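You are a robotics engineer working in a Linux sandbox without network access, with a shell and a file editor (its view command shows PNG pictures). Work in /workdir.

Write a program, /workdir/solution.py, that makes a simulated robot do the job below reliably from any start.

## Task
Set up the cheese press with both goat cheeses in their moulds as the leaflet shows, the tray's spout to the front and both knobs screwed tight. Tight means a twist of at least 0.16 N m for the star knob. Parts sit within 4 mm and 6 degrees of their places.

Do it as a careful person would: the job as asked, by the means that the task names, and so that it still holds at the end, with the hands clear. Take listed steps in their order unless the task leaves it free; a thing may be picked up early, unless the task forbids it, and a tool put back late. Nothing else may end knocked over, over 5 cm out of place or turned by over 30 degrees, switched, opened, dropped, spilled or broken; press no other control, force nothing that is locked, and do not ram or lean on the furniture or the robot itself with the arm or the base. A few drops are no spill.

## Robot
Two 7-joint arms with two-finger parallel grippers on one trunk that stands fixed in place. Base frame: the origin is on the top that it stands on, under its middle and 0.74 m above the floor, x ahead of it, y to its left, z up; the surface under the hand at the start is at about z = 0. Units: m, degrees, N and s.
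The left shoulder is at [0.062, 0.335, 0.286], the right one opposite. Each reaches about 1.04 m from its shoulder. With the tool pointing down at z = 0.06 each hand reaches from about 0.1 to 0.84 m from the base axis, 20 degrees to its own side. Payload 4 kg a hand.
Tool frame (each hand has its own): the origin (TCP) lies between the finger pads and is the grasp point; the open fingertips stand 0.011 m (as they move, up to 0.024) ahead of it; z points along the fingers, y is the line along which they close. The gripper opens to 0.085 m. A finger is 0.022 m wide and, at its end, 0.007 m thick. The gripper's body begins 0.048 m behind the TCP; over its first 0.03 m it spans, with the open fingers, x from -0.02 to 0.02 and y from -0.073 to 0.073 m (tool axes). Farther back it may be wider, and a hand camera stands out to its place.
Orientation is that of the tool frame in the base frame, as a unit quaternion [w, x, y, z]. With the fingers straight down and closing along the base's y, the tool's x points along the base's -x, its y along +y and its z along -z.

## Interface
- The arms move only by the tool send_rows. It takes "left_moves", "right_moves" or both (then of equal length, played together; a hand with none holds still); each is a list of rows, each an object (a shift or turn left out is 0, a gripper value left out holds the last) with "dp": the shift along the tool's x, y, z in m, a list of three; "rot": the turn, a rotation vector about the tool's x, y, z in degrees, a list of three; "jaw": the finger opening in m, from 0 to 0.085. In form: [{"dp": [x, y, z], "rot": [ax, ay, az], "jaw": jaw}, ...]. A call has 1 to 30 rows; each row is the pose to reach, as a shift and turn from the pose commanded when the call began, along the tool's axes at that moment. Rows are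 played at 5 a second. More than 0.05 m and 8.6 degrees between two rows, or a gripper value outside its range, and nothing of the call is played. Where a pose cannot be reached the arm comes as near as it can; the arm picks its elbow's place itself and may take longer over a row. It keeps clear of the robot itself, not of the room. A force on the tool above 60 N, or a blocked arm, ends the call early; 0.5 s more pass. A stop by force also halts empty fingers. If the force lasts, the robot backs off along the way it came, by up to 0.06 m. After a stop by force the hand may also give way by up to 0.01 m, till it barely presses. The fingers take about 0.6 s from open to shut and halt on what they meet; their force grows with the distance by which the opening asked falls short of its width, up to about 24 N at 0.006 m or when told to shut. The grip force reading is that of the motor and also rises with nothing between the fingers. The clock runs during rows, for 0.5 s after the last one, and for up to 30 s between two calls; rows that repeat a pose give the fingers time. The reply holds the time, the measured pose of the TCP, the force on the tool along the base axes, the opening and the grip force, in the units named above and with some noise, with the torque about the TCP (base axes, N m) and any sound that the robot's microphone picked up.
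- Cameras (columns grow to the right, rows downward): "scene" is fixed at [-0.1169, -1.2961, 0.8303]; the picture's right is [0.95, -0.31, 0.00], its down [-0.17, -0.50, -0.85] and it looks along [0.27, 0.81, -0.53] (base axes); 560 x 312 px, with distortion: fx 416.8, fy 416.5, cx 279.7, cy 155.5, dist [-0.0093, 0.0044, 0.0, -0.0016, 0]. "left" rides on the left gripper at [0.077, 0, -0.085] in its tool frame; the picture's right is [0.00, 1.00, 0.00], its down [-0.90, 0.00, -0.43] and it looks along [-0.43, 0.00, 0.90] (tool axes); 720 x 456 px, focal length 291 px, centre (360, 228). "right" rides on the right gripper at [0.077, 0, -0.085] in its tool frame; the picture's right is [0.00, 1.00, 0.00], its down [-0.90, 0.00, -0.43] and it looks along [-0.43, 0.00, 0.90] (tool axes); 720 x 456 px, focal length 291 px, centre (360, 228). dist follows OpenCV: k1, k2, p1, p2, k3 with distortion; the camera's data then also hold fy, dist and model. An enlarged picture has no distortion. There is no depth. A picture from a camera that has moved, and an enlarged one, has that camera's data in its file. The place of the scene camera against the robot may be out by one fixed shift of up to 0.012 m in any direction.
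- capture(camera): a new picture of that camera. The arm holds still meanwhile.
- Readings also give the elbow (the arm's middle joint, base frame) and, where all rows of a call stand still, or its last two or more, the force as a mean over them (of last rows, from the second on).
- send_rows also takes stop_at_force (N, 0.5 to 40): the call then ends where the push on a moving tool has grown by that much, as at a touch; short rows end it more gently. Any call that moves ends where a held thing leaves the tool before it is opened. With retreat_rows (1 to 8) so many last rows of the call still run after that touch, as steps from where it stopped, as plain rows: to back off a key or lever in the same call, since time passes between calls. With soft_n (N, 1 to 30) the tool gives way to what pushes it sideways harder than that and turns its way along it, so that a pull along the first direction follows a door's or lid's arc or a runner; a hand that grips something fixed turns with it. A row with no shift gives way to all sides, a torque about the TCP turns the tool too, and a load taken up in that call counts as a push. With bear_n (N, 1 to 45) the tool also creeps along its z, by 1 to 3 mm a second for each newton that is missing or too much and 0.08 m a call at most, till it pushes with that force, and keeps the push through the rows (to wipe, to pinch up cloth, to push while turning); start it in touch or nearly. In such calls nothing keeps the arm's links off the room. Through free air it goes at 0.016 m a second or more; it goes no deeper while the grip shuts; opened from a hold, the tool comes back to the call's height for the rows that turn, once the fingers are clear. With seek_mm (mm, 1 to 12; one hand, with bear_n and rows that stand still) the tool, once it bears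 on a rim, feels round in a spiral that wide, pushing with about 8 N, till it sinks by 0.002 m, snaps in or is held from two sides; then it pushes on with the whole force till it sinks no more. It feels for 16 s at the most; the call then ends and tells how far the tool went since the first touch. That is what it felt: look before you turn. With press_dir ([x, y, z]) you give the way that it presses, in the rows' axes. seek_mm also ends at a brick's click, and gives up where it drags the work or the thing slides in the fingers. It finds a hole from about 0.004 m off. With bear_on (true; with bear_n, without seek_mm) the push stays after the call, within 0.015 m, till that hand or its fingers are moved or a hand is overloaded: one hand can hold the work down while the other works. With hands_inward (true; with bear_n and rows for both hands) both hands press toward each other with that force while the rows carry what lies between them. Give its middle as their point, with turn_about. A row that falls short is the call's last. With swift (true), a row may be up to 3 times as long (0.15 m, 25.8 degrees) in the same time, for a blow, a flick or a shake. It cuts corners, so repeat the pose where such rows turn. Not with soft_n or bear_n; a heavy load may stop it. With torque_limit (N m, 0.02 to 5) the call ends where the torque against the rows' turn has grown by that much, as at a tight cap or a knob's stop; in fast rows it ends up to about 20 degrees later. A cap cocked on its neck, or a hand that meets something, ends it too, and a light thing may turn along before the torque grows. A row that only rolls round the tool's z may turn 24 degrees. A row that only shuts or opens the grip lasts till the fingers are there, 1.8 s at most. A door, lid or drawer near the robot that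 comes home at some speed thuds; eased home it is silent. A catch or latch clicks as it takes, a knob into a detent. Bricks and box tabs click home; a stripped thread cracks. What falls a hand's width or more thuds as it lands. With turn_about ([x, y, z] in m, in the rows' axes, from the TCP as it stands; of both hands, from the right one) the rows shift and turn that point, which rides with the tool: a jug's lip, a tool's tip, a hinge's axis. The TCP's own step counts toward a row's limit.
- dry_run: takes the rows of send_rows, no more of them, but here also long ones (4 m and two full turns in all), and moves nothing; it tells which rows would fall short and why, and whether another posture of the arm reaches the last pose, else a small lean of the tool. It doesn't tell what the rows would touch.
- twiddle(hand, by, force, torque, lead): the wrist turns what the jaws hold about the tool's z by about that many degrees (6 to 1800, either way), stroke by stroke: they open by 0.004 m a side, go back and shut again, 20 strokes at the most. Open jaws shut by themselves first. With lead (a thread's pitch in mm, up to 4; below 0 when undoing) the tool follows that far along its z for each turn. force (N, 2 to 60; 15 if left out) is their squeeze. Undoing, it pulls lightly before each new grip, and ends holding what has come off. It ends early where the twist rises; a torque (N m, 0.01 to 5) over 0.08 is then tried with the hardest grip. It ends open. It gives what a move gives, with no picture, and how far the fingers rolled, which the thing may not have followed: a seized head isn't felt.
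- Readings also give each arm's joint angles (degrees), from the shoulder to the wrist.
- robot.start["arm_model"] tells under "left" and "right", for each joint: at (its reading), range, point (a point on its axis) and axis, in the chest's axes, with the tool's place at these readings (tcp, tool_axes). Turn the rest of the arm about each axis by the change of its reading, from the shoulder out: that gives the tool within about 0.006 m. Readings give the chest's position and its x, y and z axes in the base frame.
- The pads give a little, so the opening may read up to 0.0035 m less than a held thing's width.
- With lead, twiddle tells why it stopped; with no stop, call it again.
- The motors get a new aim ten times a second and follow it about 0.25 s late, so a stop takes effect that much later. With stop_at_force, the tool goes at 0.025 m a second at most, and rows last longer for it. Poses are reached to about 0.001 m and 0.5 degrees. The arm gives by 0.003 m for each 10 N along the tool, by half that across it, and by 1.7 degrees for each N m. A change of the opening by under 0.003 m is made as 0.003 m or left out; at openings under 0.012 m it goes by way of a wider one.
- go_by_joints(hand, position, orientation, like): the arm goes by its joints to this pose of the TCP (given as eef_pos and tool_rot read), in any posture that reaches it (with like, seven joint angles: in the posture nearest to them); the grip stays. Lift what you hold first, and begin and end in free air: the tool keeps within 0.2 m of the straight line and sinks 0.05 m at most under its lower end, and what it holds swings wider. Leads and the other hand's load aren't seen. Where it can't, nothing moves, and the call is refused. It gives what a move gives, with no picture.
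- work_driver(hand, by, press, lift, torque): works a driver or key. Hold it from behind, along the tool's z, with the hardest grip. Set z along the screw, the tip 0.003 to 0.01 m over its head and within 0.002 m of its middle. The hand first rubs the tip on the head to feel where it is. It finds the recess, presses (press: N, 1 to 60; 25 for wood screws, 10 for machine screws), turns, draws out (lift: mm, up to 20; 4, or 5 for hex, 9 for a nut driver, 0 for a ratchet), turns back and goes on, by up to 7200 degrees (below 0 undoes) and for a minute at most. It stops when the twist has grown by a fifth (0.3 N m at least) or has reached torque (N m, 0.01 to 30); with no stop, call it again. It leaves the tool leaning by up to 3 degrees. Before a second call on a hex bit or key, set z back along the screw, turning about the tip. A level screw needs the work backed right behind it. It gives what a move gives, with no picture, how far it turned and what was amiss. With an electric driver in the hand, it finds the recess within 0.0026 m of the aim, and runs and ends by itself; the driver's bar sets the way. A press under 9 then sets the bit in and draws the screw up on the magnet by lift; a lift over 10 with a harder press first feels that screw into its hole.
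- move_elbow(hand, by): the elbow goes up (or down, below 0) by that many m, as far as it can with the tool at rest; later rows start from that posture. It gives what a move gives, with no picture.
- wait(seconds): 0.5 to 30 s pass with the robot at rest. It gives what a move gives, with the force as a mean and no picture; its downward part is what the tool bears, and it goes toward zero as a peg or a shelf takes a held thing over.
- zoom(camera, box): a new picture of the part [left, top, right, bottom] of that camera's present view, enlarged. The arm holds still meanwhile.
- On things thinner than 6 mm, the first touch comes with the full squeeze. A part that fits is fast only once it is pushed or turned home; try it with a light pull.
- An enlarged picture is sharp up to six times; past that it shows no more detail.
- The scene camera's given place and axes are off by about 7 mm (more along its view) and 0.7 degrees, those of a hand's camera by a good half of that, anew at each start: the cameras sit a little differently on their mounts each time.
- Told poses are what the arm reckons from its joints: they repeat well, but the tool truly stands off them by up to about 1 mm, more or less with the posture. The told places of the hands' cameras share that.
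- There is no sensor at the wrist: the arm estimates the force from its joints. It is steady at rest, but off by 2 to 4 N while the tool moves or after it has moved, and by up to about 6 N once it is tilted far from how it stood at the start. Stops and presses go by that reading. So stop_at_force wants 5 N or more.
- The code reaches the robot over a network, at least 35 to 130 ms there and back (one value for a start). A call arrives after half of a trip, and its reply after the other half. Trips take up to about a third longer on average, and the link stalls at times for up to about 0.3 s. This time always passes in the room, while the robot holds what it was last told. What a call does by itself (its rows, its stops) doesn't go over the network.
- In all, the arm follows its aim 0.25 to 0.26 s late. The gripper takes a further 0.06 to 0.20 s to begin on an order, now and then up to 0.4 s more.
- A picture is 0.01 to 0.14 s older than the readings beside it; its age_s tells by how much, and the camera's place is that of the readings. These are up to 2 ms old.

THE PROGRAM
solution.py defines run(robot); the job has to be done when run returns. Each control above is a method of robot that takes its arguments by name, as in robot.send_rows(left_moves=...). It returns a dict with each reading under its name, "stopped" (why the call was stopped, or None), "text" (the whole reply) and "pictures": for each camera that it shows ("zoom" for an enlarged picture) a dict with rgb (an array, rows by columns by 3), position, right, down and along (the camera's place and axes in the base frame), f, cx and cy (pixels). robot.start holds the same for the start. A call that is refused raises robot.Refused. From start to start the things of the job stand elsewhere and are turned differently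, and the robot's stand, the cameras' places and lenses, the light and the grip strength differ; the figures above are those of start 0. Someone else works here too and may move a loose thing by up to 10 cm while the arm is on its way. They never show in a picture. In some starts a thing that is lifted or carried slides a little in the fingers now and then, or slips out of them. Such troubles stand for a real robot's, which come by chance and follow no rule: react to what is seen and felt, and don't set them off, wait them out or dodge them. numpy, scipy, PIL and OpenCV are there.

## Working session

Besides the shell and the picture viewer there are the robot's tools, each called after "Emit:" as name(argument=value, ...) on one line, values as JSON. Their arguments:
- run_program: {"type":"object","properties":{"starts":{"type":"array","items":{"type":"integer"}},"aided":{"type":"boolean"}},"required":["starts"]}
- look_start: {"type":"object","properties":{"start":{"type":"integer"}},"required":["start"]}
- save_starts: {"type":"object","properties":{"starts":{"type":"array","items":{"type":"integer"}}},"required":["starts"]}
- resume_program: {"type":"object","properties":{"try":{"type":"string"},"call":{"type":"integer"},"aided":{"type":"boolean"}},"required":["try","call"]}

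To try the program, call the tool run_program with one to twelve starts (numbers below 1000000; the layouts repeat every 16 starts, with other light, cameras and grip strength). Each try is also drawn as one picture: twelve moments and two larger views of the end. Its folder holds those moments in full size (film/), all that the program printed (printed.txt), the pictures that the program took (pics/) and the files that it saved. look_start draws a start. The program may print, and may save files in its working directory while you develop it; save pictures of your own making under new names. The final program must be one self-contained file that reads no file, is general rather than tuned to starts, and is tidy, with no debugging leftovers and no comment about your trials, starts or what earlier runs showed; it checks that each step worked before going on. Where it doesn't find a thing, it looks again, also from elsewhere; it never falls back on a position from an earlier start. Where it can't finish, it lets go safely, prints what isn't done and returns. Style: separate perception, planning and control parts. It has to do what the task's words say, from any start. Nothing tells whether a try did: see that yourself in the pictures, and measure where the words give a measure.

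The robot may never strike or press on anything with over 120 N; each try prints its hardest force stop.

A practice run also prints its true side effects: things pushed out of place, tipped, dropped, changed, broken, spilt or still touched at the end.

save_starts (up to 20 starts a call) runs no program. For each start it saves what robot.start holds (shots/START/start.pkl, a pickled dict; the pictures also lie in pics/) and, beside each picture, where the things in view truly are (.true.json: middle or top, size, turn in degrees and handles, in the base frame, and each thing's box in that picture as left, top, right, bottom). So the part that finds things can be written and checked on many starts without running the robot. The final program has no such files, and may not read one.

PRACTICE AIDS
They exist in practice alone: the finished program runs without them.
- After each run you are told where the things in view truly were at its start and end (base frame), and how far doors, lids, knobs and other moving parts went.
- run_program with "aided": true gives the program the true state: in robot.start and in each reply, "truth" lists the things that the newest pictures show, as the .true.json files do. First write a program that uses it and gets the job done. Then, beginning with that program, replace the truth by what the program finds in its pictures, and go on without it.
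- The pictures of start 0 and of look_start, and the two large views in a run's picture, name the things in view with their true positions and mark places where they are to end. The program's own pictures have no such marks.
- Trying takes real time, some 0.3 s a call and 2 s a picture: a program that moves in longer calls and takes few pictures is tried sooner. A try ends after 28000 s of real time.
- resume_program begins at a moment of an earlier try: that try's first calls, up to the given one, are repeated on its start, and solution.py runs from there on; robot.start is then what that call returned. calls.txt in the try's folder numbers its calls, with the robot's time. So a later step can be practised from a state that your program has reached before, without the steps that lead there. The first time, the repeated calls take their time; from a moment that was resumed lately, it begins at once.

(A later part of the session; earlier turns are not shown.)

```bash
cd /workdir && cat src/35_scene.py src/32_fit.py
```

```text
# ----------------------------------------------------------------------------
# Perception: what stands where
# ----------------------------------------------------------------------------

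class Table:
    """The table top as far as it has been seen: its outline, and a grid of spots on it."""

    def __init__(self, shoulders):
        spots = np.array(list(product(np.arange(-0.18, 0.9, 0.03), np.arange(-1.1, 1.1, 0.03))))
        near = np.min([norm(spots - shoulder[:2], axis=1) for shoulder in shoulders], axis=0)
        self.spots = np.c_[spots, 0 * near][(near < 0.8) & (near > 0.08)]
        self.looks = np.zeros(len(self.spots))
        self.bare = np.zeros(len(self.spots), bool)
        self.corners = np.zeros((0, 2))

    def absorb(self, view, things=()):
        points = np.vstack([self.corners, view.table_points()]).astype(np.float32)
        self.corners = cv2.approxPolyDP(cv2.convexHull(points), 0.003, True)[:, 0]
        covered = self.covered(view, things)
        self.looks += covered
        self.bare[covered] = sample(view.mask(TABLE), view.project(self.spots)[None])[0, covered]

    def covered(self, sight, things):
        """The spots that a camera sees steeply enough to find a part there."""
        steep = norm(self.spots[:, :2] - sight.eye[:2], axis=1) < 1.25 * sight.eye[2]
        steep[steep] = unhidden(sight, self.spots[steep] + (0, 0, 0.01), things, 0.005)
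        return steep

    def overhang(self, points):
        """How far points lie beyond the near edges, and beyond the far ones, where walls may be."""
        along = unit(np.roll(self.corners, -1, axis=0) - self.corners)
        outward = np.c_[along[:, 1], -along[:, 0]]
        beyond = points[:, :2] @ outward.T - (self.corners * outward).sum(1)
        far = outward[:, 0] > 0.3
        return np.array([beyond[:, edges].max(1, initial=-1) for edges in (~far, far)])

    def interest(self):
        """How much there is to learn by looking at each spot."""
        return 0.15 ** self.looks * np.exp(-np.maximum(self.overhang(self.spots), 0).sum(0) / 0.06)


class Scene:
    """What is known of the table and of everything on it."""

    def __init__(self, shoulders):
        self.table = Table(shoulders)
        self.robot = Thing(Kind("robot", robot_shape(shoulders), radius=450), np.eye(4))
        self.leaflet = None
        self.base = None
        self.front = np.zeros(2)    # sum of the ways that pictures show the base to face
        self.loose = []
        self.fitted = {}            # by kind and number of the seat
        self.upset = False          # whether anything may have fallen over

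    @property
    def press(self):
        return [self.base, *self.fitted.values()] if self.base else []

    @property
    def fixtures(self):
        return [self.robot] + [self.leaflet] * bool(self.leaflet)

    @property
    def front_known(self):
        return norm(self.front) > 1.5

    def things(self, *without):
        return [thing for thing in self.fixtures + self.press + self.loose if thing not in without]

    def of_kind(self, kind):
        return [thing for thing in self.loose if thing.kind is kind]

    def free_seats(self, kind):
        return [index for index in range(kind.count) if (kind, index) not in self.fitted]

    def support(self, kind, index):
        """The thing that holds a seat."""
        below = SEATS[kind][0]
        return self.base if below is BASE else self.fitted[below, index % below.count]

    def seat(self, kind, index):
        places = SEATS[kind][1]
        return self.support(kind, index).pose @ frame(np.array(places[index % len(places)]) * MM)

    def complete(self):
        return bool(self.base) and all(len(self.of_kind(kind)) >= len(self.free_seats(kind))
                                       for kind in PARTS)

    def take_up(self, thing):
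        self.loose.remove(thing)
        if thing.pose[2, 3] < 0.005:
            self.table.bare |= thing.distance(self.table.spots + (0, 0, 0.003)) < 0.02

    def absorb(self, view):
        """Takes in a picture from well above the table."""
        self.table.absorb(view, self.fixtures + self.press)
        plan = plan_of(view, self.table, 0.003)
        for leaflet in detect(plan_of(view, self.table, 0.006), LEAFLET, self.table, [self.robot]):
            if leaflet.merit > (self.leaflet.merit if self.leaflet else 0):
                self.leaflet = leaflet
        if self.front_known:
            self.track_press(view)
        else:
            for base in detect(plan, BASE, self.table, self.fixtures)[:1]:
                self.read_front(view, base)
        standing = self.fixtures + self.press
        self.loose = [thing for thing in (self.review(view, thing) for thing in self.loose)
                      if thing and (thing.pose[2, 3] > 0.02
                                    or not any(overlap(thing, other) for other in standing))]
        for kind in PARTS:
            if sum(thing.merit > 0.6 for thing in self.of_kind(kind)) < len(self.free_seats(kind)):
                for new in detect(plan, kind, self.table, standing, self.upset):
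                    rivals = [old for old in self.loose if overlap(old, new)]
                    if all(new.merit > old.merit for old in rivals):
                        self.loose = [old for old in self.loose if old not in rivals] + [new]
        _dbg("scene", [(t.kind.name[:4] + "_" * int(t.lying), *(t.pose[:2, 3] / MM).round().astype(int).tolist(), round(yaw_of(t.pose)), round(float(t.merit), 2)) for t in self.things(self.robot, *self.fitted.values())], self.front.round(1))

    def read_front(self, view, base):
        """Notes what a picture tells of the base, and turns it so that its labels face its -y."""
        others = self.things(self.base)
        seen = base.at(fit(view, [base], (3, 3, 6, 0.6, 0.6, 0.5), others).pose)
        for side in (-1, 1):
            sign = label_sign(view, seen, side, others)
            self.front += sign * side * base.pose[:2, 1]
        if base.merit > (self.base.merit - 0.1 if self.base else 0):
            self.base = base
        if self.front @ self.base.pose[:2, 1] > 0:
            self.base.pose = self.base.pose @ upright(yaw=180)

    def review(self, view, thing):
        """A loose part as a picture with a clear view of it shows it; None if it has gone."""
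        others = self.things(thing)
        if (gap(thing.pose, view.pose) > 0.9 * view.eye[2]
                or unhidden(view, thing.outline, others, 3 * MM).mean() < 0.75):
            return thing
        return settle(view, thing, others, 6.0)

    def track_press(self, view, carried=()):
        """Measures the press anew, searching round about if it has moved. True if it was seen."""
        others = self.fixtures + self.loose + list(carried)
        doubt = 1.5 if view.camera.calibrated else 6.0
        result = fit(view, self.press, (doubt, doubt, doubt / 2, 0.1, 0.1, doubt / 3), others)
        _dbg("press", round(result.support, 2), round(result.visible, 2), round(result.doubt, 2), (result.pose[:3, 3] / MM).round(1), round(yaw_of(result.pose), 2))
        if result.visible > 0.12 and result.support < 0.5:
            plan = plan_of(view, self.table, 0.003)
            near = norm(plan.spots - self.base.pose[:2, 3], axis=2) < 0.15
            for pose in [self.base.pose] + plan.proposals(BASE, 0.0, near):
                motion = facing(pose, yaw_of(self.base.pose), BASE) @ inv(self.base.pose)
                other = fit(view, [thing.moved(motion) for thing in self.press],
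                            (4, 4, doubt / 2, 0.1, 0.1, 2), others)
                if other.visible > 0.12 and other.support > result.support + 0.05:
                    result = other
        if result.support < 0.42 or (result.visible < 0.12
                                     and (result.support < 0.6 or result.doubt > 0.5)):
            return False
        if view.camera.calibrated or gap(result.pose, self.base.pose) > 0.015:
            motion = levelled(result.pose, 0) @ inv(self.base.pose)
            for thing in self.press:
                thing.pose = motion @ thing.pose
        return True

    def measure(self, view, thing, doubt, carried=()):
        """Fits one part of the press by itself; None if the picture does not show it there."""
        others = self.things(thing) + list(carried)
        swing = np.degrees(doubt / thing.kind.radius) if thing.kind.period else 0.01
        swing = 20 if thing.kind is KNOB else swing
        result = fit(view, [thing], (doubt, doubt, doubt / 2, doubt / 3, doubt / 3, swing), others)
        _dbg("measure", thing.kind.name, round(result.support, 2), round(result.visible, 2), round(colour_share(view, thing.at(result.pose), others), 2), ((inv(thing.pose) @ result.pose)[:3, 3] / MM).round(1), turn_between(thing.pose, result.pose).round(1))
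        return result.pose if result.support > 0.45 and result.visible > 0.15 else None


def sits(seated, pose):
    """Whether a part that is seen at this pose counts as sitting on its seat."""
    if seated.kind is CHEESE:  # its mould guides it, and its follower presses it home
        return gap(pose, seated.pose) < 0.005
    return norm((pose - seated.pose)[:3, 3]) < 0.003 and lean_of(pose) < 4

# ----------------------------------------------------------------------------
# Perception: fitting models to pictures
# ----------------------------------------------------------------------------

STEP = 0.5  # pixels between the samples across an edge


def unhidden(view, points, things, margin=0.5 * MM):
    seen = view.shows(points)
    for thing in things:
        seen[seen] = ~thing.hides(view.eye, points[seen], margin)
    return seen


class Edges:
    """The visible edges of some things, and where the picture has edges near them."""

    def __init__(self, view, things, others, reach):
        points, tangents, self.total = [], [], 0
        for thing in things:
            local, along = thing.kind.shape.edges(carry(inv(thing.pose), view.eye))
            placed = carry(thing.pose, local)
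            seen = unhidden(view, placed, [other for other in things + others if other is not thing])
            points.append(placed[seen])
            tangents.append(along[seen] @ thing.pose[:3, :3].T)
            self.total += len(local)
        self.view = view
        self.points = np.vstack(points)
        self.pixels = view.project(self.points)
        along = unit(view.project(self.points + 1e-4 * np.vstack(tangents)) - self.pixels)
        self.normals = np.c_[-along[:, 1], along[:, 0]]
        self.steps = np.arange(-np.ceil(reach), np.ceil(reach) + STEP / 2, STEP)
        if len(self.points):
            self.weights, self.offsets = self.peaks(along)

    def peaks(self, along):
        """For each sample across each edge: how clearly an edge peaks there, and just where."""
        pixels = self.pixels[:, None] + self.steps[:, None] * self.normals[:, None]
        right, down = (sample(slope, pixels) for slope in self.view.slopes)
        across, aslant = (norm(right * way[:, None, :1] + down * way[:, None, 1:], axis=2)
                          for way in (self.normals, along))
        before, after = np.roll(across, 2, axis=1), np.roll(across, -2, axis=1)
        peak = (across >= np.roll(across, 1, axis=1)) & (across > np.roll(across, -1, axis=1))
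        peak &= (across > before) & (across > after) & (across > 1.7 * aslant)
        peak[:, :2] = peak[:, -2:] = False
        clear = np.maximum(across - 2 * self.view.grain, 0)
        bend = np.minimum(before - 2 * across + after, -1e-9)
        return peak * clear / (clear + 0.012), self.steps + STEP * (before - after) / bend

    def shift_by(self, motion):
        """How far each edge moves along its normal when the things make this motion."""
        return ((self.view.project(carry(motion, self.points)) - self.pixels) * self.normals).sum(1)

    def agreement(self, shifts, blur):
        """For each row of shifts, how well the shifted edges meet the picture's."""
        spread = np.exp(-0.5 * ((self.steps[:, None] - self.steps) / blur) ** 2)
        near = np.minimum(self.weights @ spread, 1)
        index = np.clip(np.rint((shifts - self.steps[0]) / STEP), 0, len(self.steps) - 1)
        return near[np.arange(len(self.points)), index.astype(int)].mean(-1)

    def nearest(self, blur):
        """The offset of the picture's edge that belongs to each point, and its weight."""
        merit = self.weights * np.exp(-0.5 * (self.offsets / blur) ** 2)
        pick = np.arange(len(self.points)), merit.argmax(1)
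        return self.offsets[pick] * (merit[pick] > 0), merit[pick]


@dataclass
class Fit:
    pose: np.ndarray
    support: float      # share of the visible edges that the picture bears out
    visible: float      # share of the edges that are in view
    doubt: float = np.inf   # mm by which an error of one pixel leaves its place open
    edges: Edges = None


def fit(view, things, spread, others=(), pivot=None):
    """Moves the things, as one body, till their edges meet the picture's; fits the first's pose.

    `spread` is the uncertainty, in mm and degrees, in the axes of `pivot` or of the first thing.
    """
    guess, spread, others = things[0].pose, np.array(spread, float), list(others)
    pivot = guess if pivot is None else pivot
    pixel = view.focal * MM / max(norm(guess[:3, 3] - view.eye), 0.05)
    size = max(norm(spread[:3]), np.radians(norm(spread[3:])) * things[0].kind.radius) * pixel
    random = np.random.default_rng(0)
    change = np.zeros(6)

    def motion(six):
        return pivot @ nudge(six) @ inv(pivot)

    def edges_at(six, reach):
        edges = Edges(view, [thing.moved(motion(six)) for thing in things], others, reach)
        if len(edges.points) < 12:
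            return edges, None
        undo = inv(motion(six))
        return edges, np.transpose([edges.shift_by(motion(six + 0.1 * axis) @ undo) / 0.1
                                    for axis in np.eye(6)])

    for scale in (1.0, 0.4, 0.15):
        edges, slopes = edges_at(change, 3 * scale * size + 3)
        if slopes is None:
            return Fit(guess, 0.0, 0.0)
        trials = random.normal(size=(3000, 6)) * spread * scale
        trials[0] = 0
        score = edges.agreement(trials @ slopes.T, max(0.2 * scale * size, 0.6))
        change = change + trials[np.argmax(score - 0.004 * (((change + trials) / spread) ** 2).sum(1))]
    for blur in (1.5, 1.0, 0.8, 0.8):
        edges, slopes = edges_at(change, 4)
        if slopes is None:
            return Fit(guess, 0.0, 0.0)
        offsets, weights = edges.nearest(blur)
        change = change + np.linalg.solve((slopes.T * weights) @ slopes + np.diag(spread ** -2.0),
                                          slopes.T @ (weights * offsets) - change / spread ** 2)
    doubt = np.sqrt(np.diag(inv(slopes.T @ slopes + np.diag(spread ** -2.0)))[:2].max())
    return Fit(motion(change) @ guess, weights.mean(), len(weights) / edges.total, doubt, edges)


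def colour_share(view, thing, others=()):
    """How well a thing has its colour where it should, and lacks it where it should not."""
    mask, share = view.mask(thing.kind.colour).astype(np.float32), 1.0
    for wanted, probes in ((1, thing.kind.probes), (0, thing.kind.blanks)):
        points = carry(thing.pose, np.reshape(probes, (-1, 3)) * MM)
        points = points[unhidden(view, points, others)]
        if len(points):
            share *= 1 - np.abs(sample(mask, view.project(points)[None]) - wanted).mean()
        elif wanted:
            return 0.0
    return share


# ----------------------------------------------------------------------------
# Perception: finding parts on the table
# ----------------------------------------------------------------------------

BINS = 12  # directions of edges


class Plan:
    """A picture as seen from straight above, on level planes, over a stretch of the table."""

    def __init__(self, view, low, high, cell):
        self.view, self.low, self.cell = view, np.array(low), cell
        axes = [np.arange(start, end, cell) for start, end in zip(low, high)]
        self.spots = np.stack(np.meshgrid(*axes, indexing="ij"), -1)
        self.layers = {}

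    def pixels(self, z):
        return self.view.project(np.dstack([self.spots, np.full(self.spots.shape[:2], z)]))

    def colour(self, colour, z, wanted):
        """Where the colour is, or where it is not; undecided where the picture does not tell."""
        if (colour, z, wanted) not in self.layers:
            pixels = self.pixels(z)
            shown = sample(self.view.open_part, pixels) > 0
            right = sample(self.view.mask(colour), pixels) == wanted
            self.layers[colour, z, wanted] = np.where(shown, right, 0.75).astype(np.float32)
        return self.layers[colour, z, wanted]

    def edges(self, z):
        """For each direction, how clearly an edge of that direction runs near each spot."""
        if z not in self.layers:
            pixels = self.pixels(z)
            flat = sample(self.view.image, pixels)
            x, y = (cv2.Sobel(flat, -1, *order) / 8 for order in ((0, 1), (1, 0)))
            double = (x * x - y * y).sum(2) + 2j * (x * y).sum(2)
            clear = np.maximum(np.sqrt(np.abs(double)) - 2 * self.view.grain, 0)
            clear, angle = clear / (clear + 0.03), np.angle(double)
            shown = cv2.erode(sample(self.view.open_part, pixels), np.ones((3, 3))) > 0
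            layers = [clear * np.maximum(np.cos(angle - 2 * np.pi * index / BINS), 0) ** 4
                      for index in range(BINS)]
            self.layers[z] = [cv2.blur(np.where(shown, layer, 0.2).astype(np.float32), (2, 2),
                                       anchor=(0, 0)) for layer in layers]
        return self.layers[z]

    def gather(self, layers, offsets):
        """At each spot, the mean over the layers of their values at the offsets from it."""
        total = np.zeros(self.spots.shape[:2], np.float32)
        rows, columns = total.shape
        for layer, (down, right) in zip(layers, offsets.astype(int)):
            if abs(down) < rows and abs(right) < columns:
                total[max(-down, 0):rows - max(down, 0), max(-right, 0):columns - max(right, 0)] += \
                    layer[max(down, 0):rows + min(down, 0), max(right, 0):columns + min(right, 0)]
        return total / len(offsets)

    def proposals(self, kind, level, allowed):
        """The likeliest poses, among the allowed spots, of a thing that stands at this level."""
        shape = kind.shape
        chosen = np.flatnonzero(np.isin((shape.points[:, 2] / MM).round(1), kind.outline))
        chosen = chosen[np.linspace(0, len(chosen) - 1, 56).astype(int)]
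        points, tangents = shape.points[chosen], shape.tangents[chosen]
        paints = [(np.array(probes) * MM,
                   [self.colour(kind.colour, level + z * MM, wanted) for _, _, z in probes])
                  for wanted, probes in ((1, kind.probes), (0, kind.blanks)) if probes]
        turns = np.arange(0, kind.period or 1, np.degrees(1.5 * self.cell / (kind.radius * MM)))
        best = np.zeros(self.spots.shape[:2], np.float32)
        best_yaw = np.zeros_like(best)
        for yaw in turns:
            turned = turn((0, 0, yaw)).T
            along = tangents @ turned
            bins = np.rint(np.arctan2(along[:, 0], -along[:, 1]) / np.pi * BINS).astype(int) % BINS
            layers = [self.edges(round(level + z, 4))[index] for z, index in zip(points[:, 2], bins)]
            score = self.gather(layers, np.floor((points @ turned)[:, :2] / self.cell))
            for probes, layers in paints:
                score *= self.gather(layers, np.rint((probes @ turned)[:, :2] / self.cell))
            best_yaw[score > best] = yaw
            best = np.maximum(best, score)
        best *= allowed
        poses = []
        for _ in range(kind.count + 3):
            spot = np.unravel_index(best.argmax(), best.shape)
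            if best[spot] > 0.12:
                poses.append(upright(*self.spots[spot], level, best_yaw[spot]))
            best[norm(self.spots - self.spots[spot], axis=2) < max(0.02, kind.radius * MM / 3)] = 0
        return poses

    def fallen_proposals(self, kind, level, allowed):
        """Poses on its side for a part, at each patch that has its colour and about its size."""
        lean, height = kind.fallen
        rest = frame((0, 0, level + height * MM), turn((0, lean, 0)))
        middle = carry(rest, (0, 0, kind.height / 2 * MM))
        patches = (self.colour(kind.colour, middle[2], 1) == 1) & allowed
        patches = cv2.morphologyEx(patches.astype(np.uint8), cv2.MORPH_OPEN, np.ones((3, 3)))
        _, _, sizes, centres = cv2.connectedComponentsWithStats(patches)
        shares = sizes[:, cv2.CC_STAT_AREA] * (self.cell / MM) ** 2 / (2 * kind.radius * kind.height)
        return [upright(*(self.low + self.cell * centre[::-1]), 0, yaw) @ frame((-middle[0], 0, 0)) @ rest
                for centre in centres[(shares > 0.4) & (shares < 2.6)] for yaw in range(0, 360, 20)]


def settle(view, thing, others=(), doubt=3.0):
    """Fits a thing that rests at a known level; None if the picture does not bear it out.

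    `doubt` is that of its place, in mm.
    """
    kind, z = thing.kind, thing.pose[2, 3]
    depth = 0.6 if view.camera.calibrated else 4.0
    swing = np.degrees(doubt / kind.radius) if kind.period or thing.lying else 0.01
    foot = levelled(thing.pose, z)
    pivot = frame(carry(thing.pose, (0, 0, kind.height / 2 * MM))) if thing.lying else foot
    result = fit(view, [thing], (doubt, doubt, depth, 0.15, 0.15, swing), others, pivot)
    colour = colour_share(view, thing.at(result.pose), others)
    if result.support < 0.48 or result.visible < 0.25 or colour < 0.5:
        return None
    middle = carry(result.pose, (0, 0, kind.outline[0] * MM))
    slide = (view.eye - middle) * (z - result.pose[2, 3]) / (view.eye[2] - middle[2])
    return Thing(kind, levelled(shifted(result.pose, slide), z) @ inv(foot) @ thing.pose,
                 result.support * min(result.visible + 0.2, 1) * min(colour + 0.25, 1))


def overlap(first, second):
    """Whether two things would have to share some space."""
    def core(thing):
        points = thing.kind.shape.points * (0.6, 0.6, 0)
        return carry(thing.pose, np.vstack([points, (0, 0, 0)]) + (0, 0, 0.003))

    return (gap(first.pose, second.pose) < 0.03 or first.distance(core(second)).min() < 0
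            or second.distance(core(first)).min() < 0)


def plan_of(view, table, cell):
    """The stretch of the table that a picture shows well."""
    around = 1.2 * view.eye[2] + 0.1
    low = np.maximum(table.corners.min(0) - 0.12, view.eye[:2] - around)
    high = np.minimum(table.corners.max(0) + 0.12, view.eye[:2] + around)
    return Plan(view, low, np.maximum(high, low + 0.05), cell)


def detect(plan, kind, table, others, upset=False):
    """The things of one kind that a picture shows on the table, clear of the others.

    Only after an upset does it look for things that lie on their side as well.
    """
    spots = np.c_[plan.spots.reshape(-1, 2), np.full(plan.spots.size // 2, 0.003)]
    limits = [[-0.03], [0.1]] if kind is LEAFLET else 0
    allowed = (table.overhang(spots) < limits).all(0)
    for other in others:
        near = allowed & (norm(spots[:, :2] - other.pose[:2, 3], axis=1) < other.kind.radius * MM)
        allowed[near] = other.distance(spots[near]) > 0.01
    allowed = allowed.reshape(plan.spots.shape[:2])
    found = [settle(plan.view, Thing(kind, pose), others, plan.cell / MM) for level in kind.levels
             for pose in plan.proposals(kind, level * MM, allowed)]
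    if upset and kind.fallen:
        found += [settle(plan.view, Thing(kind, pose), others, 4.0) for level in kind.levels
                  for pose in plan.fallen_proposals(kind, level * MM, allowed)]
    kept = []
    for thing in sorted(filter(None, found), key=lambda thing: -thing.merit):
        if (thing.merit > (0.3 if kind is LEAFLET else 0.48)
                and not any(overlap(thing, other) for other in kept + others)):
            kept.append(thing)
    return kept


# ----------------------------------------------------------------------------
# Perception: the camera on its mount, the front of the press, the part in the hand
# ----------------------------------------------------------------------------

def calibrate(views, thing, others):
    """Works out how a camera sits on its hand from views of one thing. True if they agree."""
    camera = views[0].camera
    prior = np.r_[6, 6, 6, 1, 1, 1, 10, 10, 3, np.full(3 * len(views), 0.25)]
    values = np.r_[camera.correction, np.zeros(len(prior) - 6)]

    def placed(values):
        return thing.pose @ nudge((*values[6:8], 0, 0, 0, values[8]))

    for spread in ((7, 7, 5, 0.5, 0.5, 2), (1, 1, 1, 0.2, 0.2, 0.4)):
        matches = []
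        for index, view in enumerate(views):
            result = fit(view, [thing.at(placed(values))], spread, others)
            if result.support > 0.45 and result.visible > 0.3:
                edges = result.edges
                offsets, weights = edges.nearest(0.8)
                matches.append((index, carry(inv(result.pose), edges.points), edges.normals,
                                edges.pixels + offsets[:, None] * edges.normals, weights))
        if len(matches) < 3:
            break

        def misses(values):
            for index, points, normals, pixels, weights in matches:
                eye = shifted(views[index].tool @ CAMERA_MOUNT @ nudge(values[:6]),
                              values[9 + 3 * index:12 + 3 * index] * MM)
                seen = views[index].project(carry(placed(values), points), eye)
                yield ((seen - pixels) * normals).sum(1) * np.sqrt(weights)

        values = least_squares(lambda values: np.concatenate([*misses(values), values / prior]),
                               values, method="lm").x
        camera.correction = values[:6]
    else:
        _dbg("calibrated", thing.kind.name, len(matches), values.round(2), np.concatenate([*misses(values)]).std())
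        camera.calibrated = np.concatenate([*misses(values)]).std() < 0.7 and max(abs(values[9:])) < 2
    if not camera.calibrated:
        camera.correction = np.zeros(6)
    return camera.calibrated


def face_points(base, side):
    """Points on a long face of the base: where its two labels would be, and between them."""
    labels = [(x, side * 62, z) for x, z in product(np.r_[-90:-29:5, 30:91:5], (12, 16, 20))]
    plain = [(x, side * 62, z) for x, z in product(np.r_[-16:17:4, -108, 108], (12, 16, 20))]
    return [carry(base.pose, np.array(points) * MM) for points in (labels, plain)]


def face_in_view(sight, base, side, others):
    """How squarely and how wholly a long face shows, from 0 to 1."""
    labels, plain = face_points(base, side)
    facing = side * unit(sight.eye - labels.mean(0)) @ base.pose[:3, 1]
    return facing * min(unhidden(sight, points, others, 3 * MM).mean() for points in (labels, plain))


def label_sign(view, base, side, others):
    """1 if this long face shows the brass labels, -1 if it is plain, 0 if that is unclear."""
    if face_in_view(view, base, side, others) < 0.25:
        return 0
    shown = [points[unhidden(view, points, others, 3 * MM)] for points in face_points(base, side)]
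    labels, plain = (sample(view.tint, view.project(points)[None])[0, :, 0] for points in shown)
    low, middle, high = np.percentile(labels, (25, 50, 75)) - np.median(plain)
    _dbg("labels", side, round(low, 2), round(middle, 2), round(high, 2), round(np.median(plain), 2))
    return 1 if middle > 0.2 else -1 if max(-low, high) < 0.1 else 0


def held_pose(view, load):
    """The pose in the tool frame of the part in the fingers; None if it is not seen there."""
    guess = load.moved(view.tool)
    pads = view.tool @ frame((0, 0, fingertip(load.kind.grip.width * MM) - 0.007))
    roll = 6 if load.kind is KNOB else 0.5
    firm, *slid = (fit(view, [guess], spread, pivot=pads) for spread in (
        (1, 0.5, 0.7, 0.3, 0.7, roll), (3, 0.5, 3, 0.4, 4, roll), (6, 0.5, 5, 0.4, 10, roll)))
    best = max(slid, key=lambda result: result.support)
    best = best if best.support > firm.support + 0.05 else firm
    _dbg("held", load.kind.name, [round(r.support, 2) for r in (firm, *slid)], round(best.visible, 2), round(colour_share(view, guess.at(best.pose)), 2), ((inv(view.tool) @ best.pose)[:3, 3] / MM - load.pose[:3, 3] / MM).round(2), (view.tool[:3, :3].T @ guess.pose[:3, :3] @ turn_between(guess.pose, best.pose)).round(2))
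    if best.support < 0.42 or colour_share(view, guess.at(best.pose)) < 0.5:
        return None
    return inv(view.tool) @ best.pose
```

View /workdir/runs/021_start5/film.png

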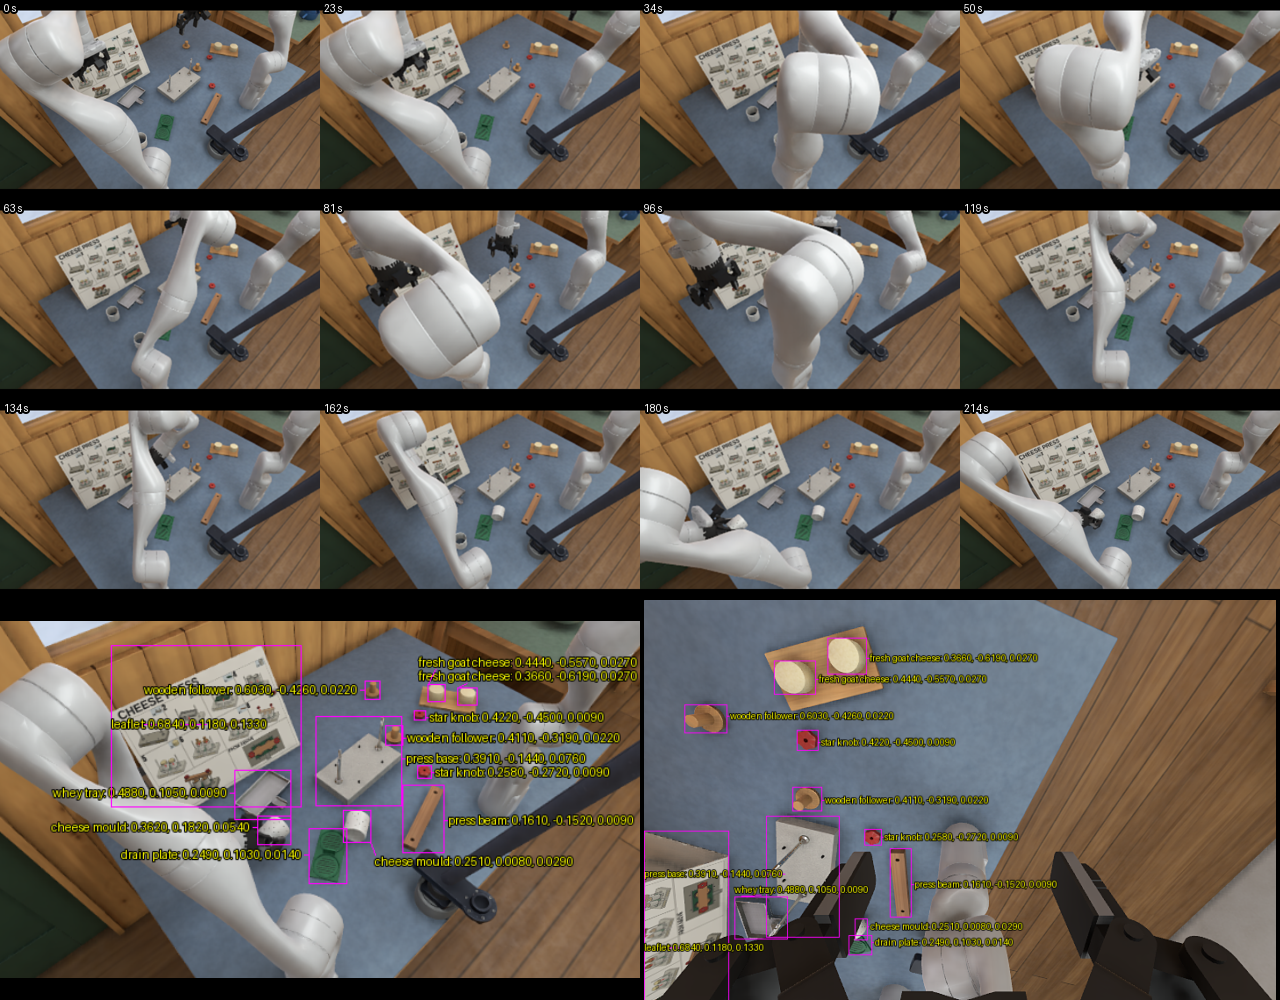

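```bash
cd /workdir && cat dev/lg.sh; for s in 5 6 9; do echo == $s; grep -n -E "LAID|SETBACK|settle|held|no way|scene" runs/021_start$s/log.txt | cut -c1-330 | tail -22; done
```

```text
#!/bin/sh
# lg.sh run from to [width]: compact log between calls
awk -v a=$2 -v b=$3 '/^[0-9]+ t=/{n=$1} n>=a&&n<=b' runs/$1/log.txt | sed -e 's/ real=[0-9]*//' -e 's/send_rows/mv/' -e 's/np.float64//g' -e 's/, /,/g' -e "s/{'stop_at_force': /saf/" -e 's/n=0 *$//' -e 's/  */ /g' | grep -v "every row is in reach" | cut -c1-${4:-190}
== 5
65:   # no way left False [396. 162. 192.] -2
66:   # no way left False [371. 129. 192.] -8
67:   # no way left False [338. 104. 192.] -13
68:   # no way left False [469.  97. 192.] -42
69:   # no way left False [300.  88. 192.] -18
79:   # scene [('leaf', 687, 111, -92, 0.64), ('pres', 391, -143, 94, 0.72), ('tray', 505, 110, -77, 0.69), ('moul', 469, 257, 0, 0.75), ('drai', 248, 102, 124, 0.66), ('chee', 443, -563, 0, 0.71), ('foll', 411, -319, 0, 0.77), ('knob', 418, -453, 31, 0.89), ('chee', 363, -623, 0, 0.73), ('foll', 607, -429, 0, 0.76), ('knob', 25
82:   # settle mould 0.64 [467.3 253.9   0. ] 0.0 [-1.6 -2.6]
91:   # held mould [0.6, 0.62, 0.62] 0.77 0.12 [0.15 0.07 0.31] [-0.14  0.5   0.4 ]
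92:   # SETBACK the mould is not in the fingers as it should be
98:   # scene [('leaf', 687, 111, -92, 0.64), ('pres', 391, -143, 94, 0.72), ('tray', 505, 110, -77, 0.69), ('drai', 249, 102, 125, 0.71), ('chee', 443, -563, 0, 0.71), ('foll', 411, -319, 0, 0.77), ('knob', 418, -453, 31, 0.89), ('chee', 363, -623, 0, 0.73), ('foll', 607, -429, 0, 0.76), ('knob', 258, -273, 35, 0.84), ('moul', 
103:   # scene [('leaf', 687, 111, -92, 0.64), ('pres', 391, -143, 94, 0.72), ('tray', 505, 110, -77, 0.69), ('drai', 249, 102, 125, 0.71), ('chee', 443, -563, 0, 0.71), ('foll', 411, -319, 0, 0.77), ('knob', 418, -453, 31, 0.89), ('chee', 363, -623, 0, 0.73), ('foll', 607, -429, 0, 0.76), ('knob', 258, -273, 35, 0.84), ('moul',
106:   # settle mould 0.62 [268.8 187.1   0. ] -0.0 [-0.2 -0.5]
114:   # held mould [0.74, 0.73, 0.76] 0.78 0.23 [-0.7  -0.26  0.61] [-0.01 -0.18  0.04]
115:   # SETBACK the mould is not in the fingers as it should be
121:   # scene [('leaf', 687, 111, -92, 0.64), ('pres', 391, -143, 94, 0.72), ('tray', 505, 110, -77, 0.69), ('drai', 249, 102, 125, 0.71), ('chee', 443, -563, 0, 0.71), ('foll', 411, -319, 0, 0.77), ('knob', 418, -453, 31, 0.89), ('chee', 363, -623, 0, 0.73), ('foll', 607, -429, 0, 0.76), ('knob', 258, -273, 35, 0.84), ('beam',
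124:   # settle mould 0.68 [261.1 244.5   0. ] 0.0 [2.9 0.3]
131:   # held mould [0.84, 0.81, 0.78] 0.78 1.0 [-1.57 -0.17  1.7 ] [ 0.05 -0.32 -0.12]
137:   # LAID mould [360. 190.]
142:   # scene [('leaf', 687, 111, -92, 0.64), ('pres', 393, -142, 94, 0.72), ('tray', 505, 110, -77, 0.69), ('drai', 252, 105, 125, 0.69), ('chee', 443, -563, 0, 0.71), ('foll', 411, -319, 0, 0.77), ('knob', 418, -453, 31, 0.89), ('chee', 363, -623, 0, 0.73), ('foll', 607, -429, 0, 0.76), ('knob', 258, -273, 35, 0.84), ('beam',
147:   # scene [('leaf', 687, 111, -92, 0.64), ('pres', 392, -140, 94, 0.72), ('tray', 505, 110, -77, 0.69), ('drai', 252, 105, 125, 0.69), ('chee', 443, -563, 0, 0.71), ('foll', 411, -319, 0, 0.77), ('knob', 418, -453, 31, 0.89), ('chee', 363, -623, 0, 0.73), ('foll', 607, -429, 0, 0.76), ('knob', 258, -273, 35, 0.84), ('beam',
150:   # settle mould 0.59 [367.9 157.2  28.9] 101.1 [-0.5  2.2]
159:   # held mould [0.7, 0.7, 0.7] 0.99 0.88 [-0.94 -0.17  2.4 ] [0.05 0.29 0.14]
== 6
2:   # scene [('leaf', 767, 7, -53, 0.43), ('pres', 393, 135, -133, 0.8), ('tray', 573, 244, -138, 0.61), ('drai', 472, 422, 141, 0.63), ('moul', 685, 386, 0, 0.76), ('moul', 620, 477, 0, 0.72), ('foll', 525, 95, 0, 0.64), ('beam', 324, 294, 19, 0.9)] [-0.7  0.7]
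3:   # scene [('leaf', 767, 7, -53, 0.43), ('pres', 399, 126, -133, 0.79), ('tray', 573, 244, -138, 0.61), ('drai', 472, 422, 141, 0.63), ('moul', 685, 386, 0, 0.76), ('moul', 620, 477, 0, 0.72), ('beam', 329, 290, 19, 0.88), ('foll', 535, 84, 0, 0.77), ('foll', 275, -193, 0, 0.71), ('knob', 219, -100, 16, 0.71)] [-0.7  0.7]
7:   # scene [('leaf', 767, 7, -53, 0.43), ('pres', 400, 126, -134, 0.76), ('tray', 573, 244, -138, 0.61), ('drai', 472, 422, 141, 0.63), ('moul', 685, 386, 0, 0.76), ('moul', 620, 477, 0, 0.72), ('beam', 330, 290, 19, 0.89), ('foll', 536, 84, 0, 0.8), ('foll', 275, -193, 0, 0.73), ('knob', 220, -101, 16, 0.88), ('chee', 128, -1
12:   # scene [('leaf', 813, 132, -143, 0.44), ('pres', 400, 126, -134, 0.76), ('tray', 573, 241, -139, 0.64), ('drai', 472, 422, 141, 0.6), ('moul', 685, 386, 0, 0.76), ('moul', 620, 477, 0, 0.72), ('beam', 325, 293, 19, 0.88), ('foll', 536, 84, 0, 0.8), ('foll', 275, -193, 0, 0.73), ('knob', 220, -101, 16, 0.88), ('knob', 211,
26:   # scene [('leaf', 813, 132, -143, 0.44), ('pres', 400, 126, -134, 0.76), ('tray', 573, 241, -139, 0.64), ('drai', 472, 422, 141, 0.6), ('moul', 685, 386, 0, 0.76), ('moul', 620, 477, 0, 0.72), ('foll', 536, 84, 0, 0.8), ('foll', 271, -194, 0, 0.77), ('knob', 215, -104, 16, 0.83), ('knob', 207, 39, 43, 0.82), ('chee', 120, 
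29:   # scene [('leaf', 813, 132, -143, 0.44), ('pres', 392, 122, -133, 0.76), ('tray', 573, 241, -139, 0.64), ('drai', 472, 422, 141, 0.6), ('moul', 685, 386, 0, 0.76), ('moul', 620, 477, 0, 0.72), ('foll', 536, 84, 0, 0.8), ('foll', 269, -196, 0, 0.78), ('knob', 212, -104, 16, 0.86), ('knob', 204, 42, 43, 0.85), ('chee', 120, 
44:   # scene [('leaf', 800, -12, -45, 0.5), ('pres', 392, 122, -133, 0.76), ('tray', 573, 241, -139, 0.64), ('drai', 472, 422, 141, 0.6), ('moul', 685, 386, 0, 0.76), ('moul', 620, 477, 0, 0.72), ('foll', 529, 72, 0, 0.78), ('foll', 269, -196, 0, 0.78), ('knob', 212, -104, 16, 0.86), ('knob', 205, 34, 42, 0.83), ('chee', 120, -
47:   # scene [('leaf', 800, -12, -45, 0.5), ('pres', 392, 121, -134, 0.76), ('tray', 573, 241, -139, 0.64), ('drai', 472, 422, 141, 0.6), ('moul', 685, 386, 0, 0.76), ('moul', 620, 477, 0, 0.72), ('foll', 527, 79, 0, 0.78), ('foll', 269, -196, 0, 0.78), ('knob', 212, -104, 16, 0.86), ('knob', 204, 42, 42, 0.8), ('chee', 120, -1
54:   # scene [('leaf', 822, 123, -143, 0.58), ('pres', 392, 121, -134, 0.76), ('tray', 573, 241, -139, 0.64), ('drai', 472, 422, 141, 0.6), ('moul', 693, 379, 0, 0.67), ('moul', 625, 473, 0, 0.67), ('foll', 527, 79, 0, 0.78), ('foll', 269, -196, 0, 0.78), ('knob', 212, -104, 16, 0.86), ('knob', 204, 42, 42, 0.8), ('chee', 120, 
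57:   # settle mould 0.8 [692.6 378.6   0. ] 0.0 [-0.2  0.1]
66:   # held mould [0.73, 0.73, 0.73] 1.0 1.0 [ 0.46 -0.05 -0.58] [-0.02  0.22 -0.05]
68:   # no way left True [428. 689. 216.] 85
70:   # no way left True [410. 609. 216.] 114
77:   # LAID mould [600. 610.]
84:   # scene [('leaf', 822, 123, -143, 0.58), ('pres', 392, 121, -134, 0.76), ('tray', 573, 241, -139, 0.64), ('drai', 472, 422, 141, 0.6), ('moul', 624, 473, 0, 0.68), ('foll', 527, 79, 0, 0.78), ('foll', 269, -196, 0, 0.78), ('knob', 212, -104, 16, 0.86), ('knob', 204, 42, 42, 0.8), ('chee', 120, -173, 0, 0.59), ('beam', 314,
89:   # scene [('leaf', 822, 123, -143, 0.58), ('pres', 392, 121, -134, 0.76), ('tray', 573, 241, -139, 0.64), ('drai', 472, 422, 141, 0.6), ('moul', 625, 473, 0, 0.71), ('foll', 527, 79, 0, 0.78), ('foll', 269, -196, 0, 0.78), ('knob', 212, -104, 16, 0.86), ('knob', 204, 42, 42, 0.8), ('chee', 120, -173, 0, 0.59), ('beam', 314,
92:   # settle mould 0.87 [624.5 632.4  28.9] -131.0 [ 0.  -0.3]
100:   # held mould [0.83, 0.83, 0.83] 0.76 0.5 [-0.2   0.04  0.09] [-0.   -0.04  0.01]
== 9
74:   # scene [('leaf', 663, 142, -90, 0.64), ('pres', 386, -122, -89, 0.66), ('moul', 327, 186, 0, 0.64), ('moul', 477, 253, 0, 0.61), ('foll', 528, -261, 0, 0.67), ('knob', 391, -312, -1, 0.86), ('knob', 415, -397, 19, 0.82), ('chee', 291, -549, 0, 0.67), ('chee', 382, -560, 0, 0.75), ('foll', 179, -268, 0, 0.79), ('beam', 262
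75:   # no way left False [440.  74. 127.] -7
76:   # no way left False [286.  33. 192.] -33
77:   # no way left False [407. 324. 192.] 38
78:   # no way left False [247.  49. 192.] -39
83:   # scene [('leaf', 663, 142, -90, 0.64), ('pres', 386, -121, -90, 0.66), ('moul', 327, 186, 0, 0.64), ('moul', 477, 253, 0, 0.61), ('foll', 528, -261, 0, 0.67), ('knob', 391, -312, -1, 0.86), ('knob', 415, -397, 19, 0.82), ('chee', 291, -549, 0, 0.67), ('chee', 382, -560, 0, 0.75), ('foll', 179, -268, 0, 0.79), ('beam', 262
86:   # settle mould 0.55 [328.5 179.8   0. ] -0.0 [ 1.6 -6.6]
93:   # held mould [0.6, 0.61, 0.61] 0.89 0.11 [ 1.32  0.51 -0.52] [-0.34  0.86  0.94]
94:   # SETBACK the mould is not in the fingers as it should be
100:   # scene [('leaf', 663, 142, -90, 0.64), ('pres', 386, -120, -90, 0.66), ('moul', 477, 253, 0, 0.61), ('foll', 528, -261, 0, 0.67), ('knob', 391, -312, -1, 0.86), ('knob', 415, -397, 19, 0.82), ('chee', 291, -549, 0, 0.67), ('chee', 382, -560, 0, 0.75), ('foll', 179, -268, 0, 0.79), ('beam', 262, -219, 91, 0.87), ('tray', 
103:   # settle mould 0.56 [484.  248.6   0. ] 0.0 [ 6.9 -4.3]
112:   # held mould [0.69, 0.68, 0.68] 0.84 0.0 [ 1.02 -0.09 -0.88] [-0.02  0.5   0.06]
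113:   # SETBACK the mould is not in the fingers as it should be
119:   # scene [('leaf', 663, 142, -90, 0.64), ('pres', 386, -122, -89, 0.66), ('foll', 528, -261, 0, 0.67), ('knob', 391, -312, -1, 0.8), ('knob', 415, -397, 19, 0.82), ('chee', 291, -549, 0, 0.67), ('chee', 382, -560, 0, 0.75), ('foll', 179, -268, 0, 0.79), ('beam', 262, -219, 91, 0.88), ('tray', 466, 100, 99, 0.75), ('drai', 
126:   # scene [('leaf', 663, 142, -90, 0.64), ('pres', 386, -122, -89, 0.66), ('foll', 528, -261, 0, 0.67), ('knob', 391, -312, -1, 0.8), ('knob', 415, -397, 19, 0.82), ('chee', 291, -549, 0, 0.67), ('chee', 382, -560, 0, 0.75), ('foll', 179, -268, 0, 0.79), ('beam', 262, -219, 91, 0.88), ('tray', 466, 100, 99, 0.75), ('drai', 
129:   # settle mould 0.57 [307.4 399.8  28.9] -48.9 [-0.6 -0. ]
136:   # held mould [0.63, 0.63, 0.63] 0.99 0.77 [0.08 0.52 0.13] [-0.28 -0.31 -0.78]
142:   # LAID mould [450. 430.]
147:   # scene [('leaf', 663, 142, -90, 0.64), ('pres', 386, -122, -89, 0.66), ('foll', 528, -261, 0, 0.67), ('knob', 391, -312, -1, 0.8), ('knob', 415, -397, 19, 0.82), ('chee', 291, -549, 0, 0.67), ('chee', 382, -560, 0, 0.75), ('foll', 179, -268, 0, 0.79), ('beam', 262, -219, 91, 0.88), ('tray', 466, 100, 99, 0.75), ('drai', 
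152:   # scene [('leaf', 663, 142, -90, 0.64), ('pres', 385, -120, -89, 0.66), ('foll', 528, -261, 0, 0.67), ('knob', 391, -312, -1, 0.8), ('knob', 415, -397, 19, 0.82), ('chee', 291, -549, 0, 0.67), ('chee', 382, -560, 0, 0.75), ('foll', 179, -268, 0, 0.79), ('beam', 262, -219, 91, 0.88), ('tray', 466, 100, 99, 0.75), ('drai', 
155:   # settle mould 0.54 [461.  410.6  28.9] 118.6 [0.9 0.3]
164:   # held mould [0.63, 0.63, 0.63] 0.97 0.59 [-0.42  0.42  0.62] [-0.2  -0.34 -0.4 ]
```

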